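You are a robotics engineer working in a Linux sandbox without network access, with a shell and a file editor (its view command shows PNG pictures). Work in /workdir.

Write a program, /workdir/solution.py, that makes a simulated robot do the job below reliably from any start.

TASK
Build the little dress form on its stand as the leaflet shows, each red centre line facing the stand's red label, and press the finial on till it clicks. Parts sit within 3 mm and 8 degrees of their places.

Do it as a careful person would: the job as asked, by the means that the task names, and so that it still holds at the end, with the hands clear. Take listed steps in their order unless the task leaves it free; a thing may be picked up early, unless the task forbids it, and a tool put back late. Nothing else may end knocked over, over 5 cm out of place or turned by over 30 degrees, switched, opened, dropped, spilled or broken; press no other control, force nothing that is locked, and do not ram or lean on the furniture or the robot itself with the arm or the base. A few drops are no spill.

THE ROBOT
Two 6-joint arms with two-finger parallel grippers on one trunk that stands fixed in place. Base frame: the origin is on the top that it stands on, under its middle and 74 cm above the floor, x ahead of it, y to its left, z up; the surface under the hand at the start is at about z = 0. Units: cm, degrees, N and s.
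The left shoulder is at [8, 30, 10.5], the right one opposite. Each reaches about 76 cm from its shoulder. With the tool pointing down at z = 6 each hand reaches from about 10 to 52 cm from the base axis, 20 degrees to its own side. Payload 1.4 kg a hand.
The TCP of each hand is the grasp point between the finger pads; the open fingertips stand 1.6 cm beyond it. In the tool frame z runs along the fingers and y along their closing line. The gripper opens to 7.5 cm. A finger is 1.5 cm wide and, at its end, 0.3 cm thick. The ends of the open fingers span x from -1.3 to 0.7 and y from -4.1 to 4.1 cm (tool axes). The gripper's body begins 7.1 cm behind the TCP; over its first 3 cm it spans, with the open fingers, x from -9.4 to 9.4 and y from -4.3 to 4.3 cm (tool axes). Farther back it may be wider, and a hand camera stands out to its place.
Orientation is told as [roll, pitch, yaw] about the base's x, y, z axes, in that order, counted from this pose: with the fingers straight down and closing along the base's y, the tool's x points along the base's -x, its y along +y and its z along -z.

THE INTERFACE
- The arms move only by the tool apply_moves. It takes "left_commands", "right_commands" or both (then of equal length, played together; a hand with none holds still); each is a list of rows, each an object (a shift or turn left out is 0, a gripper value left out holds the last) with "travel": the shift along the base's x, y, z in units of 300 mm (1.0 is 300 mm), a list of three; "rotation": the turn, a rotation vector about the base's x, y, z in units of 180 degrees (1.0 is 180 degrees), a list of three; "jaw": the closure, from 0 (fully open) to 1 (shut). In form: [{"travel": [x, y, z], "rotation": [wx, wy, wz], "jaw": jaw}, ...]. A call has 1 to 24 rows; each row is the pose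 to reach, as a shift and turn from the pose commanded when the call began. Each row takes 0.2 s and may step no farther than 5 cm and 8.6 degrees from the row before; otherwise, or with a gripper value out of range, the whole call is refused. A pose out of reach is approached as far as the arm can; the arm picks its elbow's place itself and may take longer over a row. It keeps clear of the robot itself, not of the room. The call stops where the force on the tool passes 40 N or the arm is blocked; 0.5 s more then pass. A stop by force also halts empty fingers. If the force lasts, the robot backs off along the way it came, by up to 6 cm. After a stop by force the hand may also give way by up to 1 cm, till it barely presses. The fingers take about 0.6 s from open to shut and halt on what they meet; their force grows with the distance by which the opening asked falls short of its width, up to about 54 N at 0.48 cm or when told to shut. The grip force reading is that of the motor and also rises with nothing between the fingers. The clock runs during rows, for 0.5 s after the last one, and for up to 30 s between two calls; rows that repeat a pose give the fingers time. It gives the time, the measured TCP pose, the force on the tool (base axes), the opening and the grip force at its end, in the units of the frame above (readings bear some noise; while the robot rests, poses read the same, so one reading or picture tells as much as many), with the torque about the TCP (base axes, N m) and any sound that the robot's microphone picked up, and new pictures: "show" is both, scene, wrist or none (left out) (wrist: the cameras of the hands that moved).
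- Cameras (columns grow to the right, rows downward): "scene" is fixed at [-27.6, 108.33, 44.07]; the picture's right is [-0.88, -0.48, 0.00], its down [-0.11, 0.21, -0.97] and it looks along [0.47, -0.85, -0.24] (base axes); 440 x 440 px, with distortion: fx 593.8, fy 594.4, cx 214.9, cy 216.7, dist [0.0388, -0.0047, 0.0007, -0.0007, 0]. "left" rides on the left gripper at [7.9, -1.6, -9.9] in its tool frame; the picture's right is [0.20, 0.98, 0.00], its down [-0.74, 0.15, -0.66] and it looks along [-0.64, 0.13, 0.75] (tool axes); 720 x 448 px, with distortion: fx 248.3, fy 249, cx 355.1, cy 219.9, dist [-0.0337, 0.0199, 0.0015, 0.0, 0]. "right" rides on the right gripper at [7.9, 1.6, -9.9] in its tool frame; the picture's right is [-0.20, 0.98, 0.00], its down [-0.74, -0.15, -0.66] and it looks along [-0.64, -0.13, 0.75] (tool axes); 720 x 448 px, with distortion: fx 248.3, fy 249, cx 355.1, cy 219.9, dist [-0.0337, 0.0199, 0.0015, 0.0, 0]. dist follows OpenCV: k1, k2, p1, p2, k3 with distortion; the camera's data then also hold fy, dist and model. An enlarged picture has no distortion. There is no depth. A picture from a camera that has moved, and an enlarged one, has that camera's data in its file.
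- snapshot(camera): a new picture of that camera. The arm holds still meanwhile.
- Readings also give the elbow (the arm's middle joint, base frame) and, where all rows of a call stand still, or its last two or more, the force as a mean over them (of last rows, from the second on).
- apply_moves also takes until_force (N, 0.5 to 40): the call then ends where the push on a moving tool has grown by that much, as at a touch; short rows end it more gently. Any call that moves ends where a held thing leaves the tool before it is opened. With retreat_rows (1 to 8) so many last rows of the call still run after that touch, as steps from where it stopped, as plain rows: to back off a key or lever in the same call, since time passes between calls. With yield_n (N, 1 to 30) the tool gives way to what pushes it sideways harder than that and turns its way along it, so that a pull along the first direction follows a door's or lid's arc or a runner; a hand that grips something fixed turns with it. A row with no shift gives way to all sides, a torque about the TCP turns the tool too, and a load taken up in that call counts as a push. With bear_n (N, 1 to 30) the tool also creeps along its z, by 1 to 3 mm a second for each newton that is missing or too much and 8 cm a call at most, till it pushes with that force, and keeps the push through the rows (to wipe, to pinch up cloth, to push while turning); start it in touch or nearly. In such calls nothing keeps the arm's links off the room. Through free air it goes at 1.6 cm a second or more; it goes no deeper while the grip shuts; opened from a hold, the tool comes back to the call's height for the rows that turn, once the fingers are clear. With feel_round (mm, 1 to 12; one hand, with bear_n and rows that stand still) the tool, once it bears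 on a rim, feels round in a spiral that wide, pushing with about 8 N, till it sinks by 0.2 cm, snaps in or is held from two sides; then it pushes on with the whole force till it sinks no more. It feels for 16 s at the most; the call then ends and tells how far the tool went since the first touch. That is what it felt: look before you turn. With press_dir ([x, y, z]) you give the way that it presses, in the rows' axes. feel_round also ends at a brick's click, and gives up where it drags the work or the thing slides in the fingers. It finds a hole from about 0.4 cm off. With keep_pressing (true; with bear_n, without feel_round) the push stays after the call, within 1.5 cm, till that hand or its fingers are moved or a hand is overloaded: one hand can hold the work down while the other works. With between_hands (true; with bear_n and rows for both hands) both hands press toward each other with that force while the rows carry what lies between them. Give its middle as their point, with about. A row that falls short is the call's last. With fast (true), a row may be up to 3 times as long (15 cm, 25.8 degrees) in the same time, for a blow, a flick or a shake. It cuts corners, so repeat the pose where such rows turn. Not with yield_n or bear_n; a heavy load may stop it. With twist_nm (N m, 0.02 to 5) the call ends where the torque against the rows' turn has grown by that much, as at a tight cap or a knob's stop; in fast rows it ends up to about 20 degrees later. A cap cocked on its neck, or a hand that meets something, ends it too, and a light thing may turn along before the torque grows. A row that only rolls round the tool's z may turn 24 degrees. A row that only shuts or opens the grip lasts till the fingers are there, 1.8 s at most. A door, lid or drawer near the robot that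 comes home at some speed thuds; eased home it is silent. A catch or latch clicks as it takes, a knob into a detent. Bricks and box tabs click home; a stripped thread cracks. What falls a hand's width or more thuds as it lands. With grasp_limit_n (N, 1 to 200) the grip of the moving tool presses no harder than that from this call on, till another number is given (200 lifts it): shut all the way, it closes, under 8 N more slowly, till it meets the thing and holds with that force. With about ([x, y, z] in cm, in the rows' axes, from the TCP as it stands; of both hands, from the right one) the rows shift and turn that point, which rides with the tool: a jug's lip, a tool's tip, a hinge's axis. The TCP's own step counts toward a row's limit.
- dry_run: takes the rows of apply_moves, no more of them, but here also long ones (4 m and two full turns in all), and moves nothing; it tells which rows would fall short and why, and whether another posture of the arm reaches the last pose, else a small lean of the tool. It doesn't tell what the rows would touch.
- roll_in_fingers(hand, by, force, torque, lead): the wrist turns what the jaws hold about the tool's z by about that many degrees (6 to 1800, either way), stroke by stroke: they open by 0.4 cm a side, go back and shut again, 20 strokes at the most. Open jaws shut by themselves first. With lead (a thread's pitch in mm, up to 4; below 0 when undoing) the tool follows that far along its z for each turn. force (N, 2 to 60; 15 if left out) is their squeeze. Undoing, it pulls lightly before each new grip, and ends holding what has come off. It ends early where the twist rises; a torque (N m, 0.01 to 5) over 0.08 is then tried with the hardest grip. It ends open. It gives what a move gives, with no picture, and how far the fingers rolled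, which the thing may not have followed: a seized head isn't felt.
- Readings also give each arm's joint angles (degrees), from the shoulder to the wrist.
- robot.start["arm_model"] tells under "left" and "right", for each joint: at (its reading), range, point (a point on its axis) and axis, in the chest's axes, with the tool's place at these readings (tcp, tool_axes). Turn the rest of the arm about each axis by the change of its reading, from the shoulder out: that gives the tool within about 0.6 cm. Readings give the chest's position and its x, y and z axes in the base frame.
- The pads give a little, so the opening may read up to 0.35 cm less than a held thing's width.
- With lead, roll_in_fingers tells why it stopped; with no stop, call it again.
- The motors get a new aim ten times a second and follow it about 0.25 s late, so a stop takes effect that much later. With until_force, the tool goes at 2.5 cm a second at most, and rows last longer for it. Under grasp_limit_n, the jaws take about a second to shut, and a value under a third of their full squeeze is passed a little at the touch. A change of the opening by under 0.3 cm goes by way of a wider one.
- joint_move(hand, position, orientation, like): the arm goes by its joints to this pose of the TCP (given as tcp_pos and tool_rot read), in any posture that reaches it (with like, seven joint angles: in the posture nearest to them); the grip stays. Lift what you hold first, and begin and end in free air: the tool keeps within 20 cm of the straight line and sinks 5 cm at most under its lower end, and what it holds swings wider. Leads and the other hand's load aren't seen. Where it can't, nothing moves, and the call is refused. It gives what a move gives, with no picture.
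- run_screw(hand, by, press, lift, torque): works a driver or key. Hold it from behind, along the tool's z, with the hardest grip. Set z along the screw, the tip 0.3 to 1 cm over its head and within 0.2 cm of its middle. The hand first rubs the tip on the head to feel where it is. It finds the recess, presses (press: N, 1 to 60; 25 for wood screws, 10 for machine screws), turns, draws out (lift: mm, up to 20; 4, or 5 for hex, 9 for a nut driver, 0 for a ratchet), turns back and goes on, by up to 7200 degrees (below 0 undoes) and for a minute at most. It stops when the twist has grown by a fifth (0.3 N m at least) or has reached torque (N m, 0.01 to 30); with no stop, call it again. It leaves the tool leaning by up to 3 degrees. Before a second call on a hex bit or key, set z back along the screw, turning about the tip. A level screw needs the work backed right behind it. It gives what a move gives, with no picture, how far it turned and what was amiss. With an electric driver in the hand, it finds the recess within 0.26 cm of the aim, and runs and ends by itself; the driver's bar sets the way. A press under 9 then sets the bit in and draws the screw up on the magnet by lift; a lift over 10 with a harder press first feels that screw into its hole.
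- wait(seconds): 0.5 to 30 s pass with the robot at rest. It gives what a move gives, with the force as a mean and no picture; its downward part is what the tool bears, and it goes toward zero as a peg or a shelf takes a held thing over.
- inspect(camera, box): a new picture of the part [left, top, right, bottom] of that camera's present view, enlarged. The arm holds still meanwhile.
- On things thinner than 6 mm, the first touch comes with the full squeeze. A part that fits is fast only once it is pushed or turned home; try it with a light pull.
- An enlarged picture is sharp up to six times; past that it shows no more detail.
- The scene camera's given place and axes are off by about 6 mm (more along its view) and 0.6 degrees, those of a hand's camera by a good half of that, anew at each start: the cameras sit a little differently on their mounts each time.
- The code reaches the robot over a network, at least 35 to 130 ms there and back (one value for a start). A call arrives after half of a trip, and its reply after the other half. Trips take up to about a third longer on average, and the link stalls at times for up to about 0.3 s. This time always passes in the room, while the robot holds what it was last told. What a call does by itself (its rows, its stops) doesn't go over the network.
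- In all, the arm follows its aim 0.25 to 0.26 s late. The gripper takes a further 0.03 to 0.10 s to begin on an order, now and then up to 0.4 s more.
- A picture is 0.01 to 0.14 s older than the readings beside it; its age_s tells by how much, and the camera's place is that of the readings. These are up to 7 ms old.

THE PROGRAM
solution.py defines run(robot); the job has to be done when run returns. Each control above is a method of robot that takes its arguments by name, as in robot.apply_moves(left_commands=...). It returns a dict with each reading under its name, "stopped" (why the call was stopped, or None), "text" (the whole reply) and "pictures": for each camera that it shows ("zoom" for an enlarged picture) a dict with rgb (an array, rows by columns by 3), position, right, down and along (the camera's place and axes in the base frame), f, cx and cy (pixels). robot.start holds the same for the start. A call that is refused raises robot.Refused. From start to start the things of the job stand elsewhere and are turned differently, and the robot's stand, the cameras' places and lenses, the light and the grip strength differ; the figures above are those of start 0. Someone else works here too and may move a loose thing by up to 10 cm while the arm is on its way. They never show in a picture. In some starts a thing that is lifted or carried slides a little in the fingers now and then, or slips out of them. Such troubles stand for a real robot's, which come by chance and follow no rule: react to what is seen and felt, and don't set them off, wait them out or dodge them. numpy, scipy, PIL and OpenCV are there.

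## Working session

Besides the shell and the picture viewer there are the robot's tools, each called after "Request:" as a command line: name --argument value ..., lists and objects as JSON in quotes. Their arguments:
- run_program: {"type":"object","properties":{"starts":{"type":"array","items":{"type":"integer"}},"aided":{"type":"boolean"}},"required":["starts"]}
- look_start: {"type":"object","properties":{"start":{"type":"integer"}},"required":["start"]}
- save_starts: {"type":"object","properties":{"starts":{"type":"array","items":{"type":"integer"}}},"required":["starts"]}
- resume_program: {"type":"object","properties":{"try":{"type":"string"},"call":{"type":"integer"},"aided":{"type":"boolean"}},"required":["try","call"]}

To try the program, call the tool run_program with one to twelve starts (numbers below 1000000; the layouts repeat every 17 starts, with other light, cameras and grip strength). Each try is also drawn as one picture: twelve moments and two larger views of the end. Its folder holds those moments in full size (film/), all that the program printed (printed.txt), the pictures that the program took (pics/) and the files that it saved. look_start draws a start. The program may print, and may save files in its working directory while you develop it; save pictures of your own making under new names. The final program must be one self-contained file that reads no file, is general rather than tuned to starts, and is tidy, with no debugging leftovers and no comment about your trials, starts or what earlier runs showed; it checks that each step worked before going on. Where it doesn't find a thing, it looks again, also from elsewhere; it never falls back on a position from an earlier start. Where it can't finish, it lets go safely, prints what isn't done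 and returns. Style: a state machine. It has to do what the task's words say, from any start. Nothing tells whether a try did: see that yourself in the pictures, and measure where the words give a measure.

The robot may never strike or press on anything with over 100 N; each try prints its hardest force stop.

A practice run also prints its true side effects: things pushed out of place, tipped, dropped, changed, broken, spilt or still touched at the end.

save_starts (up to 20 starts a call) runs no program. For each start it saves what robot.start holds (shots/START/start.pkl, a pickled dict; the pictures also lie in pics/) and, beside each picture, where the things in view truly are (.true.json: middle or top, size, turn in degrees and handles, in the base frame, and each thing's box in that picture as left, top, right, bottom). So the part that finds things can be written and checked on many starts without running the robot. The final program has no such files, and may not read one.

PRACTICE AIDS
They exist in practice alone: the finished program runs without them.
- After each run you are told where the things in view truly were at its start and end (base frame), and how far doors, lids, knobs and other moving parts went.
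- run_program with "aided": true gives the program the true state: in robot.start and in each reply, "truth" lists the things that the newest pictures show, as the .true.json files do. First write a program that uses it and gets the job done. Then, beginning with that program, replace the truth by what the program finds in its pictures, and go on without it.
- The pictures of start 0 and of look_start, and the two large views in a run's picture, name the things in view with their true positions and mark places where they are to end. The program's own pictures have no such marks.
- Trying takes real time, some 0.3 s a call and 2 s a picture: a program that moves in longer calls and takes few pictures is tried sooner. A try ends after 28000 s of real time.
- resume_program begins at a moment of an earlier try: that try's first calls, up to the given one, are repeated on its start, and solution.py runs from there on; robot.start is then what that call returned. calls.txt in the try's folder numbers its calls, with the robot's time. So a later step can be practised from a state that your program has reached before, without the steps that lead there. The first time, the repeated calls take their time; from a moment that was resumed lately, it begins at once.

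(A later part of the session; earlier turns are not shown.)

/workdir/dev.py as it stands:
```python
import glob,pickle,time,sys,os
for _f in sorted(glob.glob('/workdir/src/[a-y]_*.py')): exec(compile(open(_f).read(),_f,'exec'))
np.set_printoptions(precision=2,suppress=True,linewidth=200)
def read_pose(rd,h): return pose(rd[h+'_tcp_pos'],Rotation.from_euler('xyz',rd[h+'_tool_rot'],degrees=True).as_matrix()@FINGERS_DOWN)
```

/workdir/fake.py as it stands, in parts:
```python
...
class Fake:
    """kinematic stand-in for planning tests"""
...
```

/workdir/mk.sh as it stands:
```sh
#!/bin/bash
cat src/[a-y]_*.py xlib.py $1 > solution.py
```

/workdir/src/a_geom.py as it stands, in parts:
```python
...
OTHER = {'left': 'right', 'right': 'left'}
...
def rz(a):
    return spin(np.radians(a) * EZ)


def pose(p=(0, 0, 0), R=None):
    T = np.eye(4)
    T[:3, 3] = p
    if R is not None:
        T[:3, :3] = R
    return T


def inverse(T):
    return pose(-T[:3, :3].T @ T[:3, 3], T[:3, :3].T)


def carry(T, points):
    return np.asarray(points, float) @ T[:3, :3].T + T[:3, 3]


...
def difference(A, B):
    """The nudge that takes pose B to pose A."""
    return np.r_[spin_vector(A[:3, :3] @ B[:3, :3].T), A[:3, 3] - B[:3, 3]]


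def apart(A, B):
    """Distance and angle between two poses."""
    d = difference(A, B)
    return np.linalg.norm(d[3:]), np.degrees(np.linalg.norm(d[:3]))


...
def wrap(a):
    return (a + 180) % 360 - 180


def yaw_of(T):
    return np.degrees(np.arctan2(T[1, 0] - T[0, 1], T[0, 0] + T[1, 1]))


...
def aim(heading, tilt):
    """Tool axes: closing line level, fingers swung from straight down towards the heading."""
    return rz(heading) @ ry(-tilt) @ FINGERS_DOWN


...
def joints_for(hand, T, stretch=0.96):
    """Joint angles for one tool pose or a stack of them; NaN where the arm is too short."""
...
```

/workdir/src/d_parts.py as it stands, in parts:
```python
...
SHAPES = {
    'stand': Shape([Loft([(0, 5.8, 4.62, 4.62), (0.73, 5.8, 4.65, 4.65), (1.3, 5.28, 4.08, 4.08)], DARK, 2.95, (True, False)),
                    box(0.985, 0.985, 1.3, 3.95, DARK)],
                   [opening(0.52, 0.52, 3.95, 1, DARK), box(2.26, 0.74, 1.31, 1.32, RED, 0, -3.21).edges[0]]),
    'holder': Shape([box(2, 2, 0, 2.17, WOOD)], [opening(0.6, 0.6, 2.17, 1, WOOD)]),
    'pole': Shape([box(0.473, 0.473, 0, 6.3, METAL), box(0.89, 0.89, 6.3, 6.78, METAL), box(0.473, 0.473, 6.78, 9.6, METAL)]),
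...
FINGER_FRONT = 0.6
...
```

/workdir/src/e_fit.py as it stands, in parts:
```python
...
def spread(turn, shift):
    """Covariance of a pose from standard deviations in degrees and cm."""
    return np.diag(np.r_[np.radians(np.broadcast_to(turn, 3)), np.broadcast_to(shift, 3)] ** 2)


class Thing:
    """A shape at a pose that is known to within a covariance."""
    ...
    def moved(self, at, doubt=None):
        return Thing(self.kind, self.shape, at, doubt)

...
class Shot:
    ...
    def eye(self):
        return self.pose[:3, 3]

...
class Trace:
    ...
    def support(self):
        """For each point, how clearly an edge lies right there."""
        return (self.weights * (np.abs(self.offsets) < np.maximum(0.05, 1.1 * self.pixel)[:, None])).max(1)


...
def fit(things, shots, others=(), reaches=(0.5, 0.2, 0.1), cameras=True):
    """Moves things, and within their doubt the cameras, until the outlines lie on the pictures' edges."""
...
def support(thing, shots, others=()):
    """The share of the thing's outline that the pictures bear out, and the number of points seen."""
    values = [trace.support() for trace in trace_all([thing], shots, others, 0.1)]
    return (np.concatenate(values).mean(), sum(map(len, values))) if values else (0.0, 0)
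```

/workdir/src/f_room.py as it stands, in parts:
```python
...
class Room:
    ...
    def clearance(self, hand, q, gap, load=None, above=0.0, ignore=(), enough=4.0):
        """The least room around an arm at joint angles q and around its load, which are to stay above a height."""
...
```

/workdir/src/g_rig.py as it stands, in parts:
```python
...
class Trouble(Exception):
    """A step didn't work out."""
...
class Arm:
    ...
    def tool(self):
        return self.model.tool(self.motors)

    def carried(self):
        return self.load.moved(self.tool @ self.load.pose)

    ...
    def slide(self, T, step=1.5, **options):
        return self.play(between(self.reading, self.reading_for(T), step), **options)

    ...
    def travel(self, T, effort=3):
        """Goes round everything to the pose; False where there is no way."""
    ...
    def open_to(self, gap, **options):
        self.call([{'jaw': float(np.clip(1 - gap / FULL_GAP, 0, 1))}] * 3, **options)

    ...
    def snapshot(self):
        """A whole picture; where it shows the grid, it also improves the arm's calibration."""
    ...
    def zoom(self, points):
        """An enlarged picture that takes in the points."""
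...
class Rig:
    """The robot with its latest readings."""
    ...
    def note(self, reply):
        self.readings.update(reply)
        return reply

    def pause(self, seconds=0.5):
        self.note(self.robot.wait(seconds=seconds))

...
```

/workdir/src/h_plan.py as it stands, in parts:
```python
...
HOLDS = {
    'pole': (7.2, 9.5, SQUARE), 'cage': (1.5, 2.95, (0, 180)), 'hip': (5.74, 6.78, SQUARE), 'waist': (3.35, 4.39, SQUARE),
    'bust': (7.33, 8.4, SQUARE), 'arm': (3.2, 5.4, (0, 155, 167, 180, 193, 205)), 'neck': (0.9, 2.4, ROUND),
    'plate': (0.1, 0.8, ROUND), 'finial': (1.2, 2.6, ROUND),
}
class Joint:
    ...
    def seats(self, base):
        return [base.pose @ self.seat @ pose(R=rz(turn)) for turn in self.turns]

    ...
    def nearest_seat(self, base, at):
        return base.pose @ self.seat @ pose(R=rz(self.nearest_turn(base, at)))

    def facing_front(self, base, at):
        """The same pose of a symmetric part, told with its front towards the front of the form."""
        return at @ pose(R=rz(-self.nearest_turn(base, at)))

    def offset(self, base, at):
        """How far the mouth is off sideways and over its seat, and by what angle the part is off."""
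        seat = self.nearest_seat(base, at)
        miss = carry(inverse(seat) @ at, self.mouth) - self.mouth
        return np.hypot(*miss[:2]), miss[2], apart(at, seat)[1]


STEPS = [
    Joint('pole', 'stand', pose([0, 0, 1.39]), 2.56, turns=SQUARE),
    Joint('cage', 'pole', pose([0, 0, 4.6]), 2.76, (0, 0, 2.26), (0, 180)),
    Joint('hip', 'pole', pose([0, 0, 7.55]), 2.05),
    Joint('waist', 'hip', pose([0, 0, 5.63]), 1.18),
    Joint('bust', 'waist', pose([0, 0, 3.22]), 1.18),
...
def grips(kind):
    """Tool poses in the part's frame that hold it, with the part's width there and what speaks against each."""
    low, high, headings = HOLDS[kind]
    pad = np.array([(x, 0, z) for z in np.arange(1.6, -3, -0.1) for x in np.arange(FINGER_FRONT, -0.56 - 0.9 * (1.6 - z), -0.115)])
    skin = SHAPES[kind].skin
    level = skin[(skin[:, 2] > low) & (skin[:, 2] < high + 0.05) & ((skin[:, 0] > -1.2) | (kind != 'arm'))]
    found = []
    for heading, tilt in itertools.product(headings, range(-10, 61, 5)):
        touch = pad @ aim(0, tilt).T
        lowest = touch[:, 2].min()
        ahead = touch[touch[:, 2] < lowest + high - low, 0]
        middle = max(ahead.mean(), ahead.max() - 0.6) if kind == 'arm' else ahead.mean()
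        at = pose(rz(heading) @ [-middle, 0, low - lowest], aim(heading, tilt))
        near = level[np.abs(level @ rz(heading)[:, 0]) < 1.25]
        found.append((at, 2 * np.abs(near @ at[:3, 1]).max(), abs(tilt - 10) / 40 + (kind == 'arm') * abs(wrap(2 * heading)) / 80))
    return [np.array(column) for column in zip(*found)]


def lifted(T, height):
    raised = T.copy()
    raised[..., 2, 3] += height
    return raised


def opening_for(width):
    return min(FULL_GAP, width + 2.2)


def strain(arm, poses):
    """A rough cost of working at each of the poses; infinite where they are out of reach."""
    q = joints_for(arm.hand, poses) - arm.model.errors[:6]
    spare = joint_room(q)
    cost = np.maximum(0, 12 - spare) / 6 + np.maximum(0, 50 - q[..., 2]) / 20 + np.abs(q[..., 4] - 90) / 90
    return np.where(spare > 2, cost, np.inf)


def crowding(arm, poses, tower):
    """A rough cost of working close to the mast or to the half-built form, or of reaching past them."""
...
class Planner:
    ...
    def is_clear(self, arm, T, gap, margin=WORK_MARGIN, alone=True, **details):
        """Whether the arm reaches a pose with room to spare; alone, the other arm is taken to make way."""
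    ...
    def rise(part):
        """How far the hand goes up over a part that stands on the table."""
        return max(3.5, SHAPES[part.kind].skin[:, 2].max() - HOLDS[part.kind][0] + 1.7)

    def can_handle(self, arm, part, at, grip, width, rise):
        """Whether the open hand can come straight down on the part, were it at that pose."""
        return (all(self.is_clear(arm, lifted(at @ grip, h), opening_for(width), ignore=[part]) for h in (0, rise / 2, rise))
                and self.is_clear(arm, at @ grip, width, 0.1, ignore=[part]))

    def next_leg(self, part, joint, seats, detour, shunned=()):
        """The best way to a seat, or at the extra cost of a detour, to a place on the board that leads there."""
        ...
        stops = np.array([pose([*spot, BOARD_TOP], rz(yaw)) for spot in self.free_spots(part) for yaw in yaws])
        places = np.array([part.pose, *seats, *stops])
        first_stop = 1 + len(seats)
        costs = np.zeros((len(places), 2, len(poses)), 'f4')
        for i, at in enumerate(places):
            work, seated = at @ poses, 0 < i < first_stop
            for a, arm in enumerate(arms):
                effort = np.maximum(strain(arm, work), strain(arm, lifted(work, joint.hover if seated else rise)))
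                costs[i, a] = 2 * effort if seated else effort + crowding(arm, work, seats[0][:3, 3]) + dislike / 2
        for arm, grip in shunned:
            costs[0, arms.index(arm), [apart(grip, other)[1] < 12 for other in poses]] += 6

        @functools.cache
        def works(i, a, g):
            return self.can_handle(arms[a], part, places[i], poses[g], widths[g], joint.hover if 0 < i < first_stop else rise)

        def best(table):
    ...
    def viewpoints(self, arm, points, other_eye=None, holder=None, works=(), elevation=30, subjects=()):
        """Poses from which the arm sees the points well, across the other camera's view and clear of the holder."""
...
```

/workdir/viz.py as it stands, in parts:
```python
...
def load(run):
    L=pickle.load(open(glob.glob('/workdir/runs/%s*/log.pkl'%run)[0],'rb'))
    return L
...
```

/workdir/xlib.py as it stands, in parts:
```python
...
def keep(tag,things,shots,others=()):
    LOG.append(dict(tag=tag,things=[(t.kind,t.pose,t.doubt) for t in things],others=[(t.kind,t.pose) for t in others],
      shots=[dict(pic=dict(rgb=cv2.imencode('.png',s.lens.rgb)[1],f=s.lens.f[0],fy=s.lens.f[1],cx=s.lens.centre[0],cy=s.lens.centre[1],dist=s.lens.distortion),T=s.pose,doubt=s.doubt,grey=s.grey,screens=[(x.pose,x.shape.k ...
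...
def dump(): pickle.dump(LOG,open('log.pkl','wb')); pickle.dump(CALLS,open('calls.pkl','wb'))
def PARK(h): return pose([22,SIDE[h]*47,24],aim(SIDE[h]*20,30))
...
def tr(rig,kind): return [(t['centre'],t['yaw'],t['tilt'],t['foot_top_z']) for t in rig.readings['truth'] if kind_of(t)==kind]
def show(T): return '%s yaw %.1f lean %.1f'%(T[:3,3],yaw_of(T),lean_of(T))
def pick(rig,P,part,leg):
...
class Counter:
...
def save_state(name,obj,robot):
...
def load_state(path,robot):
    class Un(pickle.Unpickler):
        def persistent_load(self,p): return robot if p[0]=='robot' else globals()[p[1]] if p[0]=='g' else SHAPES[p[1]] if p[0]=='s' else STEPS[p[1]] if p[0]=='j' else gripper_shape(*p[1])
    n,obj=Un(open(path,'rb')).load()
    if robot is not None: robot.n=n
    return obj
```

View /workdir/v/a.png

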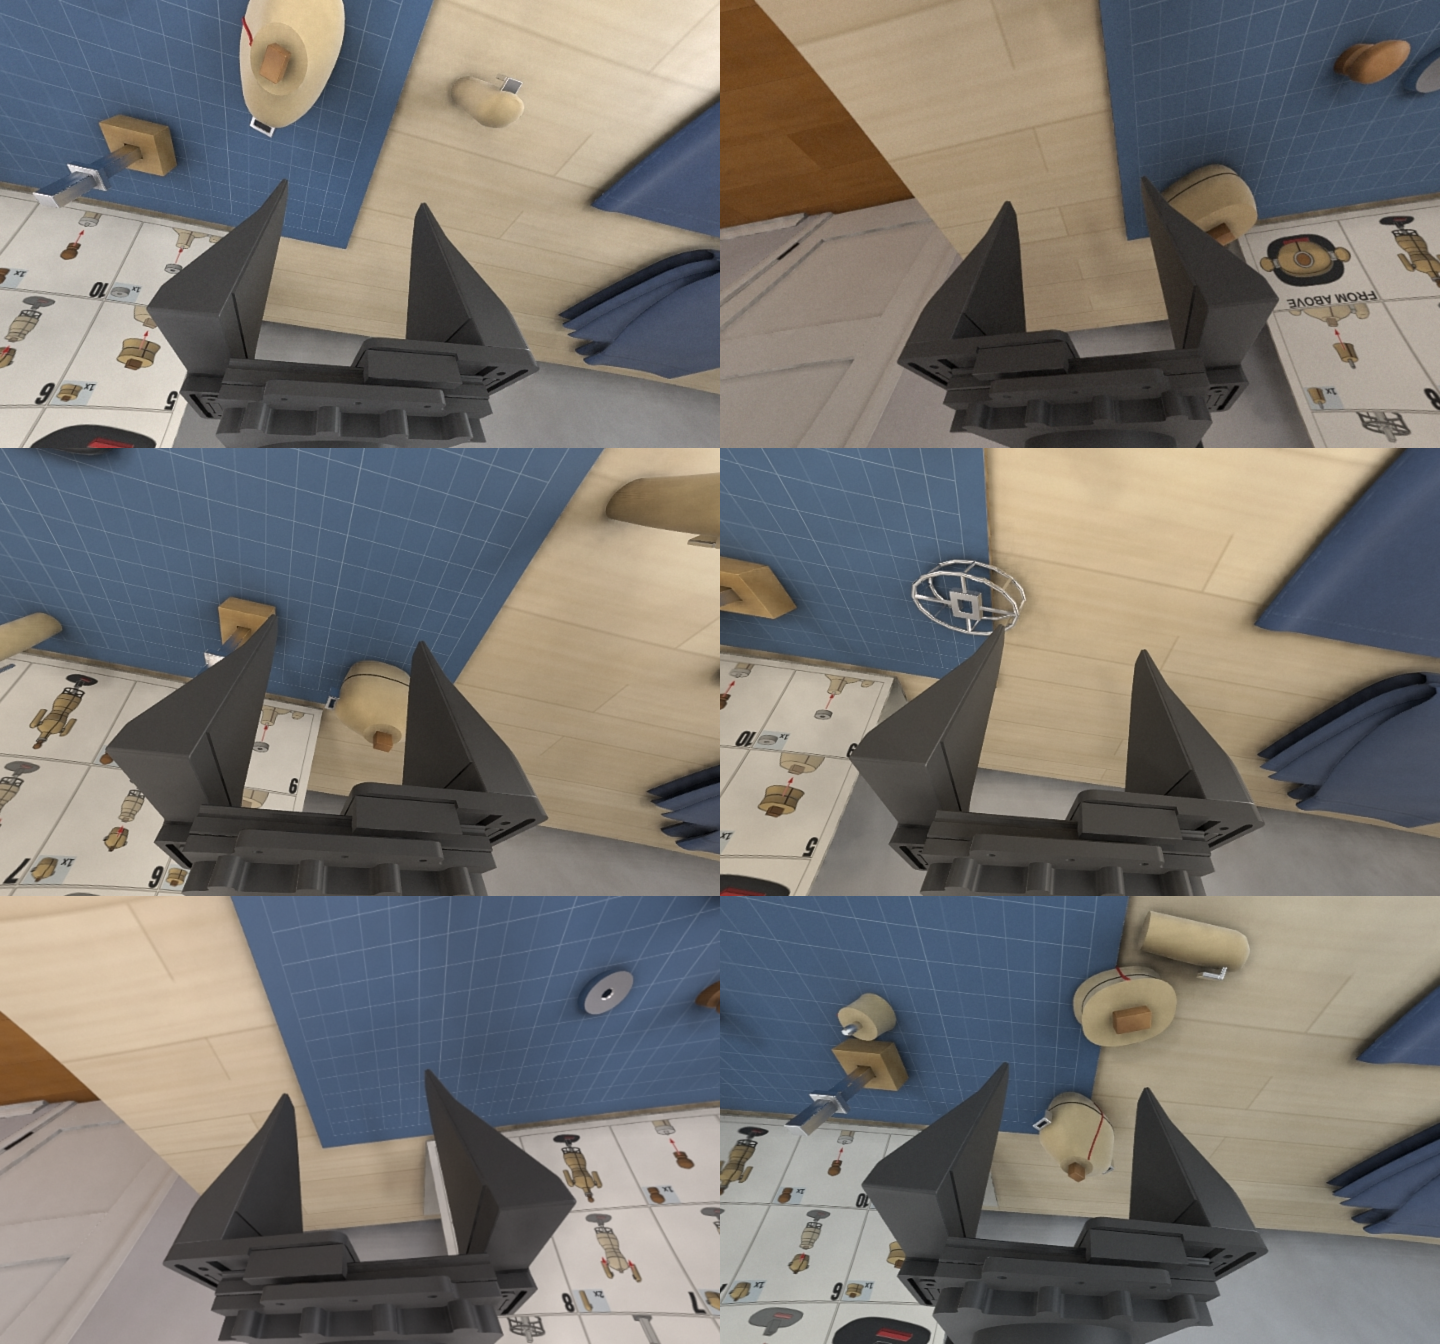

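```bash
cd /workdir && cat > t20.py <<'E'
from fake import *
exec(open('xlib.py').read())
import functools
robot=Fake(3); rig=Rig(robot); room=rig.room; P=Planner(rig)
low,high,_=HOLDS['arm']
pad = np.array([(x, 0, z) for z in np.arange(1.6, -3, -0.1) for x in np.arange(FINGER_FRONT, -0.56 - 0.9 * (1.6 - z), -0.115)])
def grip(heading,tilt):
    touch = pad @ aim(0, tilt).T
    lowest = touch[:, 2].min()
    ahead = touch[touch[:, 2] < lowest + high - low, 0]
    middle = max(ahead.mean(), ahead.max() - 0.6)
    return pose(rz(heading) @ [-middle, 0, low - lowest], aim(heading, tilt))
for ys in (-12,-2,3,8,18):
    room.board=pose([35.6,ys,0]); room.things=[]; at={'stand':pose([31.6,ys,.6],rz(-90))}
    for j in STEPS[:5]: at[j.kind]=at[j.base]@j.seat
    room.things=[Thing(k,SHAPES[k],T) for k,T in at.items()]
    for j in STEPS[5:7]:
        seat=at['bust']@j.seat; print('ys',ys,'arm at y %.1f'%seat[1,3])
        for h,a in rig.arms.items():
            for heading in (180,0,167,193,13,-13):
                out=[]
                for tilt in range(-60,61,5):
                    G=grip(heading,tilt); s=max(strain(a,seat@G),strain(a,lifted(seat@G,j.hover)))
                    if np.isfinite(s):
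                        c=min(room.clearance(h,joints_for(h,lifted(seat@G,z)),2.5) for z in (0,.6,1.2,1.8,2.4,3))
                        if c>.1: out.append('%d:%.1f/%.2f'%(tilt,s,c))
                if out: print('   ',h,heading,' '.join(out))
E
python3 t20.py
```

```text
ys -12 arm at y -18.4
    right 167 40:2.0/0.44 45:1.7/0.46 50:1.5/0.44 55:1.2/0.43 60:1.0/0.45
ys -12 arm at y -5.6
    left 180 35:2.0/0.58 40:0.3/0.65 45:0.3/0.66 50:0.4/0.65 55:0.4/0.63 60:0.5/0.63
    left 167 45:0.9/0.46 50:0.5/0.44 55:0.5/0.43 60:0.6/0.45
    left 193 35:0.2/0.37 40:0.2/0.44 45:0.2/0.46 50:0.2/0.44 55:0.3/0.43 60:0.3/0.45
ys -2 arm at y -8.4
    right 180 35:1.9/0.58 40:1.2/0.65 45:0.6/0.66 50:0.5/0.64 55:0.6/0.63 60:0.6/0.63
    right 167 30:1.3/0.32 35:0.4/0.37 40:0.3/0.44 45:0.4/0.46 50:0.4/0.44 55:0.5/0.43 60:0.5/0.45
ys -2 arm at y 4.4
    left 180 35:1.4/0.58 40:0.5/0.65 45:0.4/0.66 50:0.5/0.65 55:0.5/0.63 60:0.6/0.63
    left 167 45:2.1/0.46 50:1.6/0.44 55:1.1/0.43 60:0.6/0.45
    left 193 30:1.0/0.32 35:0.2/0.37 40:0.3/0.44 45:0.3/0.46 50:0.4/0.44 55:0.4/0.43 60:0.4/0.45
ys 3 arm at y -3.4
    right 180 35:1.3/0.58 40:0.4/0.65 45:0.4/0.66 50:0.5/0.64 55:0.5/0.63 60:0.6/0.63
    right 167 30:1.0/0.32 35:0.2/0.37 40:0.3/0.44 45:0.3/0.46 50:0.3/0.44 55:0.4/0.43 60:0.4/0.45
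    right 193 45:1.9/0.46 50:1.3/0.44 55:0.7/0.43 60:0.6/0.45
ys 3 arm at y 9.4
    left 180 40:1.5/0.65 45:0.9/0.66 50:0.5/0.65 55:0.6/0.63 60:0.6/0.63
    left 193 30:1.4/0.32 35:0.6/0.37 40:0.3/0.44 45:0.4/0.46 50:0.4/0.44 55:0.5/0.43 60:0.5/0.45
ys 8 arm at y 1.6
    right 180 35:1.1/0.58 40:0.3/0.65 45:0.4/0.66 50:0.4/0.64 55:0.5/0.63 60:0.5/0.63
    right 167 30:1.2/0.32 35:0.2/0.37 40:0.2/0.44 45:0.3/0.46 50:0.3/0.44 55:0.3/0.43 60:0.4/0.45
    right 193 40:2.1/0.44 45:1.1/0.46 50:0.5/0.44 55:0.5/0.43 60:0.6/0.45
ys 8 arm at y 14.4
    left 180 55:2.2/0.63 60:2.1/0.63
    left 193 35:1.5/0.37 40:0.9/0.44 45:0.4/0.46 50:0.5/0.44 55:0.5/0.43 60:0.6/0.45
ys 18 arm at y 11.6
    right 180 45:0.5/0.66 50:0.3/0.64 55:0.4/0.63 60:0.4/0.63
    right 167 40:0.7/0.44 45:0.2/0.46 50:0.2/0.44 55:0.2/0.43 60:0.2/0.45
    right 193 50:0.8/0.44 55:0.5/0.43 60:0.5/0.45
ys 18 arm at y 24.4
```

```bash
cd /workdir && cat >> t20.py <<'E'
print('-----')
a=rig.arms['left']; seat=at['bust']@STEPS[6].seat
print(seat[:3,3])
for heading,tilt in ((0,-35),(0,-50),(13,-45),(25,-45),(25,-55),(180,50),(193,50),(193,60),(199,50),(199,60),(205,40),(205,45),(205,50),(205,55),(205,60),(212,50),(0,45),(-25,45),(25,45)):
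    G=grip(heading,tilt)
    print(heading,tilt,joints_for('left',seat@G),joints_for('left',lifted(seat@G,3)),np.array([room.clearance('left',joints_for('left',lifted(seat@G,z),9),2.5) for z in (0,.6,1.2,1.8,2.4,3)]))
E
python3 t20.py | sed -n '/-----/,$p'
```

```text
-----
[31.6  24.37 17.76]
0 -35 [-5.83 -1.3  95.5  89.87 55.21 82.89] [-5.83  0.2  87.01 96.86 55.21 82.89] [-0.41 -0.34 -0.34 -0.25 -0.26 -0.21]
0 -50 [-11.61   1.47 101.7   90.33  41.38  72.27] [-11.61   1.92  94.39  97.18  41.38  72.27] [-0.41 -0.34 -0.34 -0.28 -0.28 -0.21]
13 -45 [-10.18  -8.3  107.67  77.81  45.07  93.98] [-10.18  -7.42 100.04  84.57  45.07  93.98] [-0.46 -0.47 -0.38 -0.39 -0.34 -0.17]
25 -45 [ -9.33 -16.37 114.5   66.74  47.09 111.64] [ -9.33 -15.35 106.88  73.35  47.09 111.64] [-0.42 -0.53 -0.43 -0.46 -0.35 -0.33]
25 -55 [-13.34 -17.74 120.38  61.26  36.66 109.79] [-13.34 -17.22 113.19  67.93  36.66 109.79] [-0.5  -0.44 -0.45 -0.34 -0.37 -0.2 ]
180 50 [ -11.36    3.43   84.46  105.33   41.32 -107.36] [ -11.36    5.82   74.61  112.79   41.32 -107.36] [0.75 0.66 0.65 0.66 0.93 1.31]
193 50 [-11.86  -5.81  93.01  91.44  40.01 -88.23] [-11.86  -3.49  83.64  98.49  40.01 -88.23] [0.54 0.46 0.44 0.45 0.77 1.15]
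193 60 [-17.56  -4.22  96.61  95.45  30.31 -99.06] [-17.56  -2.52  87.97 102.4   30.31 -99.06] [0.59 0.45 0.48 0.48 0.78 1.08]
199 50 [-11.66 -10.24  96.97  84.61  40.56 -78.67] [-11.66  -7.92  87.78  91.48  40.56 -78.67] [0.43 0.34 0.33 0.33 0.68 1.06]
199 60 [-17.66  -9.97 101.45  86.19  30.03 -87.31] [-17.66  -8.2   92.91  92.97  30.03 -87.31] [0.48 0.35 0.37 0.38 0.68 0.98]
205 40 [ -4.44 -11.98  95.    80.56  53.   -63.91] [ -4.44  -9.23  85.36  87.45  53.   -63.91] [0.2  0.22 0.23 0.25 0.55 1.01]
205 45 [ -7.77 -13.46  97.92  79.03  47.52 -66.31] [ -7.77 -10.9   88.59  85.81  47.52 -66.31] [0.25 0.22 0.22 0.22 0.56 0.99]
205 50 [-11.12 -14.63 100.81  77.86  41.96 -68.97] [-11.12 -12.28  91.77  84.55  41.96 -68.97] [0.3  0.21 0.21 0.21 0.58 0.97]
205 55 [-14.34 -15.45 103.64  77.01  36.39 -71.83] [-14.34 -13.34  94.9   83.64  36.39 -71.83] [0.34 0.21 0.26 0.24 0.58 0.93]
205 60 [-17.37 -15.89 106.38  76.56  30.87 -75.  ] [-17.37 -14.03  97.94  83.15  30.87 -75.  ] [0.36 0.23 0.25 0.27 0.57 0.87]
212 50 [-10.   -19.52 104.99  70.47  44.74 -57.85] [-10.   -17.13  96.12  76.96  44.74 -57.85] [0.14 0.06 0.09 0.07 0.46 0.84]
0 45 [ 30.52  15.95  69.03 121.94 127.53 129.82] [ 30.52  19.31  57.09 130.52 127.53 129.82] [-0.61 -0.19  0.24  0.49  0.58  1.01]
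-25 45 [ 33.33   2.11  83.49 102.64 134.4  101.7 ] [ 33.33   4.8   73.27 110.18 134.4  101.7 ] [-0.66 -0.45 -0.3  -0.05  0.26  0.68]
25 45 [ 25.64  26.95  55.38 135.38 116.64 149.88] [ 25.64  32.26  39.36 146.1  116.64 149.88] [-0.64 -0.41 -0.26 -0.05  0.26  0.68]
```

```bash
cd /workdir && python3 - <<'E'
import re
s=open('src/h_plan.py').read()
s=s.replace("middle = max(ahead.mean(), ahead.max() - 0.6) if kind == 'arm' else ahead.mean()","middle = max(ahead.mean(), ahead.max() - 0.45) if kind == 'arm' else ahead.mean()")
s=s.replace("abs(tilt - 10) / 40 + (kind == 'arm') * abs(wrap(2 * heading)) / 80))","abs(tilt - 10) / 40 + (kind == 'arm') * (wrap(2 * heading) / 30) ** 2))")
s=s.replace("and self.is_clear(arm, at @ grip, width, 0.1, ignore=[part]))","and all(self.is_clear(arm, lifted(at @ grip, h), width, 0.1 + 0.1 * h, ignore=[part]) for h in (0, 0.9, 1.8)))")
s=s.replace("costs[i, a] = 2 * effort if seated else effort + crowding(arm, work, seats[0][:3, 3]) + dislike / 2","costs[i, a] = 2 * effort + dislike if seated else effort + crowding(arm, work, seats[0][:3, 3]) + dislike / 2")
open('src/h_plan.py','w').write(s)
t=open('t20.py').read().replace('ahead.max() - 0.6','ahead.max() - 0.45'); open('t20.py','w').write(t)
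E
python3 t20.py | sed -n '/-----/,$p' | tail -10
cat > e5.py <<'E'
RESUME='/workdir/runs/014_start3/state_s5_336.pkl'
def run(robot):
    try: body(Counter(robot))
    finally: dump()
LAST=[]
def F(rig,a): return np.array(rig.readings[a.hand+'_force'])
def look(rig,a,o,joint,base,tag,reaches=(.5,.2,.1)):
    rig.pause(); held=a.carried(); room=rig.room
    hp=carry(held.pose,held.shape.skin[::5]); bp=carry(base.pose,base.shape.skin[::5]); mouth=carry(held.pose,joint.mouth)
    pts=np.r_[hp,bp[np.linalg.norm(bp-mouth,axis=1)<7+joint.hover/2]]
    Z=[a.zoom(pts),o.zoom(pts)]; LAST[:]=Z
    held.doubt=spread(1.5,.15); b=base.moved(base.pose,spread([.3,.3,1],[.08,.08,.03]))
    for z in Z: z.doubt=z.doubt+spread(.1,.05)
    keep(tag,[held,b],Z,[t for t in room.things if t is not base])
    others=[t for t in room.things if t is not base]
    fit([held,b],Z,others,reaches); d=difference(b.pose,base.pose); base.pose=b.pose
    true=Z[0].pose@inverse(a.model.eye); new=inverse(true)@held.pose; dl=difference(new,a.load.pose); a.load.pose=new
    seat=joint.nearest_seat(base,held.pose); e=difference(held.pose,seat); 
    print('  look',tag,'miss',carry(held.pose,joint.mouth)-carry(seat,joint.mouth),'ang',np.degrees(e[:3]),'| load',np.degrees(dl[:3]),dl[3:],'base',np.degrees(d[:3]),d[3:],'sup %.2f/%d %.2f/%d'%(*support(held,Z,others+[b]),*support(b,Z,others+[held])),'F',F(rig,a))
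    bias=a.tool@inverse(true)
    return held,lambda h: bias@lifted(seat,h)@inverse(a.load.pose)
def body(robot):
    rig,built,k0=load_state(RESUME,robot); rig.note(robot.start)
    P=Planner(rig); room=rig.room
    for k in range(k0,len(STEPS)):
        save_state('s%d'%k,(rig,built,k),robot)
        joint=STEPS[k]; base=built[joint.base]
        part=[t for t in room.things if t.kind==joint.kind and t not in built.values()][0]
        detour=4
        while True:
            t0=time.process_time(); leg=P.next_leg(part,joint,joint.seats(base),detour); detour=99; a=leg.arm; o=rig.arms[OTHER[a.hand]]
            print(joint.kind,a.hand,'grip',show(leg.grip),'final',leg.final,show(leg.goal),'%.1f s'%(time.process_time()-t0))
            if apart(o.tool,PARK(o.hand))[0]>3: o.travel(PARK(o.hand))
            if not pick(rig,P,part,leg): continue
            if leg.final: break
            G=leg.goal@inverse(a.load.pose)
            assert a.travel(lifted(G,P.rise(part))); a.slide(lifted(G,-.1),.5,until_force=15)
            part.pose=a.carried().pose; part.pose=pose([*part.pose[:2,3],.6],rz(yaw_of(part.pose)))
            a.open_to(opening_for(leg.width)); a.load=None; a.slide(lifted(a.tool,P.rise(part))); room.things.append(part)
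        G=leg.goal@inverse(a.load.pose); H=lifted(G,joint.hover)
        assert a.travel(H)
        held=a.carried(); room.things.append(held)
        hp=carry(lifted(leg.goal,joint.entry+.5),held.shape.skin[::7]); bp=carry(base.pose,base.shape.skin[::7]); mouth=carry(lifted(leg.goal,joint.entry),joint.mouth)
        pts=np.r_[hp,bp]; pts=pts[np.linalg.norm(pts-mouth,axis=1)<5]
        t0=time.process_time()
        VV=P.viewpoints(o,pts,carry(H,a.model.eye[:3,3]),a,[H,G,lifted(G,joint.hover+2)],15,[held,*built.values()])
        V=next(V for V in VV if o.travel(V,1))
        print(' view',show(V),carry(V,o.model.eye[:3,3])-mouth,'own',carry(H,a.model.eye[:3,3])-mouth,'%.1f s'%(time.process_time()-t0))
        room.things.remove(held)
        rig.pause(); o.snapshot(); a.snapshot()
        held,goal=look(rig,a,o,joint,base,'hover',(.8,.4,.2,.1))
        assert support(held,LAST,[])[0]>.3
        def rel(): return difference(a.tool,goal(0))[3:]
        a.slide(goal(rel()[2]),.4); print('   level',rel())
        a.slide(goal(joint.entry+.8),.4); print('   lower',rel(),F(rig,a))
        assert rel()[2]<joint.entry+1.2
        for i in range(4):
            for j in range(3):
                a.slide(goal(joint.entry+.35),.3); print('   settle',rel(),F(rig,a))
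                if np.hypot(*rel()[:2])<.05 or rel()[2]>joint.entry+.75: break
            if i==0:
                held,goal=look(rig,a,o,joint,base,'near')
                if joint.offset(base,held.pose)[0]>.06: a.slide(goal(joint.entry+.25),.3); print('   settle',rel())
            for j in range(2):
                st=a.slide(goal(joint.entry-.35),.1,until_force=12); print('   peck',st,rel(),'F',F(rig,a))
                if rel()[2]<joint.entry-.2 or F(rig,a)[2]>3: break
            held,goal=look(rig,a,o,joint,base,'in'); miss,hh,ang=joint.offset(base,held.pose)
            if hh<joint.entry-.15 or joint.kind=='finial': break
            print('  blocked'); a.slide(lifted(a.tool,1.0),.3); held,goal=look(rig,a,o,joint,base,'back')
        else: raise Trouble('stuck')
        if joint.kind=='finial': save_state('fin',(rig,built,k),robot)
        for h in (joint.entry/3,0.05):
            st=a.slide(goal(h),.15,until_force=12); print('  down to %.2f'%h,st,rel(),'F',F(rig,a))
        for h in (-.15,)+((-.2,-.2,-.2,-.2,-.3,-.3) if joint.kind=='finial' else ()):
            st=a.slide(goal(h),.15,until_force=20); print('  down to %.2f'%h,st,rel(),'F',F(rig,a))
            if 'click' in str(robot.last.get('heard')): break
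        held,goal=look(rig,a,o,joint,base,'seated')
        a.slide(lifted(a.tool,.1),.1); print('  eased',rel(),F(rig,a))
        a.open_to(opening_for(leg.width)); a.load=None; part.pose=joint.facing_front(base,held.pose); room.things.append(part); built[joint.kind+('2' if k==6 else '')]=part
        a.slide(lifted(a.tool,joint.hover),.8); rig.pause()
        pts=np.r_[carry(part.pose,part.shape.skin[::5]),mouth[None]-[0,0,3]]; Z=[a.zoom(pts),o.zoom(pts)]
        part.doubt=spread(2,.2); b=base.moved(base.pose,spread([.3,.3,1],[.08,.08,.03])); others=[t for t in room.things if t is not base]; keep('after',[part,b],Z,[t for t in others if t is not part]); fit([part,b],Z,others); base.pose=b.pose
        print(' after',np.round(joint.offset(base,part.pose),2),show(part.pose),support(part,Z,room.things),tr(rig,joint.kind),tr(rig,'stand'),tr(rig,'pole'))
        assert support(part,Z,room.things)[0]>.3
        o.travel(PARK(o.hand))
    a.travel(PARK(a.hand))
E
./mk.sh e5.py
```

```text
199 60 [-18.04  -9.79 101.3   86.83  30.01 -88.08] [-18.04  -8.02  92.75  93.61  30.01 -88.08] [0.62 0.48 0.52 0.51 0.81 1.11]
205 40 [ -4.8  -12.01  95.    80.85  52.9  -64.35] [ -4.8   -9.26  85.35  87.75  52.9  -64.35] [0.35 0.37 0.38 0.4  0.65 1.11]
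205 45 [ -8.14 -13.45  97.89  79.39  47.41 -66.8 ] [ -8.14 -10.9   88.55  86.17  47.41 -66.8 ] [0.4  0.37 0.36 0.37 0.67 1.09]
205 50 [-11.51 -14.58 100.74  78.3   41.85 -69.53] [-11.51 -12.23  91.7   84.99  41.85 -69.53] [0.45 0.36 0.35 0.36 0.7  1.08]
205 55 [-14.74 -15.36 103.53  77.55  36.29 -72.48] [-14.74 -13.24  94.79  84.18  36.29 -72.48] [0.48 0.34 0.38 0.36 0.71 1.05]
205 60 [-17.78 -15.74 106.24  77.22  30.78 -75.78] [-17.78 -13.88  97.78  83.82  30.78 -75.78] [0.5  0.37 0.4  0.4  0.7  1.  ]
212 50 [-10.4  -19.53 104.95  70.89  44.58 -58.37] [-10.4  -17.13  96.07  77.37  44.58 -58.37] [0.29 0.21 0.21 0.2  0.57 0.96]
0 45 [ 30.77  16.18  68.75 122.16 127.41 130.1 ] [ 30.77  19.57  56.76 130.76 127.41 130.1 ] [-0.66 -0.23  0.19  0.48  0.48  0.9 ]
-25 45 [ 33.66   2.24  83.37 102.95 134.35 102.15] [ 33.66   4.94  73.13 110.49 134.35 102.15] [-0.69 -0.52 -0.35 -0.05  0.15  0.58]
25 45 [ 25.8   27.32  54.84 135.62 116.54 150.03] [ 25.8   32.77  38.51 146.49 116.54 150.03] [-0.69 -0.51 -0.34 -0.05  0.15  0.58]
```

Request:
resume_program --try "014_start3" --call 336 --aided true

```text
start 3: the program ran to its end; ended at 892 s after 335 calls; force stops 0; side effects: none; picture: runs/015_start3/film.png
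truly, at the start (base frame, cm): square form pole middle [45.6, 21.0, 5.4], turned -90.0 degrees; skirt cage middle [18.7, 39.1, 2.1], turned 54.0 degrees; hip section middle [49.1, -18.9, 4.0], turned 121.0 degrees; waist section middle [32.0, 26.5, 2.8], turned -129.0 degrees; bust section middle [40.6, 35.7, 4.8], turned -89.0 degrees; neck section middle [48.8, 11.7, 2.5], turned 19.0 degrees; form arm middle [27.0, -29.8, 3.6], turned 24.0 degrees; form arm middle [35.4, 17.4, 4.2], turned -65.0 degrees; neck plate middle [41.1, -2.2, 1.0], turned -103.0 degrees; wooden finial middle [39.0, -8.3, 2.1], turned 45.0 degrees; blue project board middle [35.6, 8.0, 1.4], turned -90.0 degrees; small form stand middle [31.6, 8.0, 2.6], turned -90.0 degrees; dress form leaflet middle [65.4, 8.0, 13.3], turned -90.0 degrees
truly, at the end (base frame, cm): hip section middle [31.8, 8.0, 13.0], turned -90.0 degrees; waist section middle [31.6, 8.0, 17.4], turned -90.0 degrees; bust section middle [31.2, 8.0, 22.6], turned -90.0 degrees; neck section middle [31.7, 8.0, 27.5], turned -91.0 degrees; form arm middle [31.6, 2.1, 21.3], turned -90.0 degrees; form arm middle [31.7, 13.9, 21.3], turned 90.0 degrees; neck plate middle [31.6, 8.0, 28.4], turned 29.0 degrees; wooden finial middle [31.6, 8.0, 30.3], turned 73.0 degrees
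7, 8.0, 28.4], 29.0, 0, [28.0, 28.8])] [([31.6, 8.0, 2.6], -90.0, 0, [0.6, 4.6])] []
== state s9 call 613 clock 818.3 real 607 cpu 19
finial right grip [-0.56  0.15  2.69] yaw -15.0 lean 130.0 final True [31.7   8.06 28.73] yaw 74.0 lean 0.3 0.3 s
 pre finial [39.03 -8.27  0.61] yaw 45.0 lean 0.0 (np.float64(0.9681755643708573), 106) [([39.0, -8.3, 2.1], 45.0, 0, [0.6, 3.6])]
 at [-0.09 -0.11 -0.26] [-1.6, -0.5, -0.1]
 gap 2.11 2.2291788428271935 50.4 [0.0, 1.2, 0.7]
 lifted gap 2.11 [0.6, -0.1, -2.3]
 view [22.45 16.21 34.07] yaw -45.0 lean 130.0 [-19.72  16.12   4.74] own [ -8.39 -10.63   4.45] 0.8 s
  look hover miss [0.38 0.13 3.36] ang [ 0.78 -0.13  0.  ] | load [-0.39  0.14  0.33] [-0.28 -0.    0.04] base [ 0.11 -0.06 -0.13] [-0.05 -0.03 -0.02] sup 0.97/128 0.66/252 F [-0.2  0.1 -0.1]
   level [0.11 0.07 3.08]
   lower [-0.03  0.07  1.24] [2.2 3.1 3.2]
   settle [-0.1  -0.04  1.1 ] [0.7 1.1 1.4]
   settle [ 0.   -0.11  1.06] [-1.1  0.4  0.6]
   settle [0.02 0.09 0.98] [-0.6  0.8  0.5]
  look near miss [-0.    0.14  0.92] ang [ 0.36 -0.35 -0.  ] | load [-0.06 -0.25 -0.  ] [-0.02 -0.    0.02] base [-0.02 -0.   -0.05] [ 0.01 -0.   -0.  ] sup 0.97/129 0.74/261 F [ 1.   1.2 -0.1]
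   settle [-0.05 -0.06  1.19]
   peck None [-0.04  0.06  0.22] F [-2.5 -3.1 -3.2]
  look in miss [-0.01  0.04  0.29] ang [ 0.18 -0.25 -0.  ] | load [ 0.06 -0.12 -0.08] [-0.01 -0.    0.01] base [ 0.02 -0.03  0.06] [ 0.04 -0.02 -0.  ] sup 0.97/129 0.82/196 F [-1.4 -0.5 -0.6]
== state fin call 650 clock None real 657 cpu 21
  down to 0.22 None [-0.14  0.05  0.3 ] F [-0.4 -2.7 -4. ]
  down to 0.05 None [0.14 0.15 0.21] F [-0.1  0.2  1.8]
  down to -0.15 None [0.11 0.   0.19] F [0.  1.1 2.4]
  down to -0.20 None [-0.07  0.02  0.2 ] F [1.3 1.9 4.3]
   [655] extra {'heard': 'snap'}
  down to -0.20 None [0.2  0.11 0.04] F [1.  1.  3.4]
  down to -0.20 None [-0.06  0.04  0.04] F [1.6 2.  4.5]
  down to -0.20 None [0.05 0.05 0.03] F [ 1.  -0.3  3.6]
  down to -0.30 None [0.05 0.06 0.01] F [-1.1 -0.5  1.8]
  down to -0.30 None [ 0.12  0.1  -0.03] F [ 0.1 -0.4  3.2]
  look seated miss [-0.01  0.    0.09] ang [ 0.27 -0.41 -0.  ] | load [ 0.01  0.42 -0.06] [ 0.04  0.01 -0.05] base [ 0.1  -0.04 -0.12] [ 0.1   0.08 -0.02] sup 0.90/128 0.81/192 F [ 0.5 -0.2  3.6]
  eased [ 0.02 -0.14  0.09] [-1.8 -2.8 -0.2]
 after [0.02 0.11 0.41] [31.74  8.04 28.78] yaw -91.2 lean 0.5 (np.float64(0.8783070190122434), 163) [([31.6, 8.0, 30.3], 73.0, 0, [28.8, 31.8])] [([31.6, 8.0, 2.6], -90.0, 0, [0.6, 4.6])] []
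```

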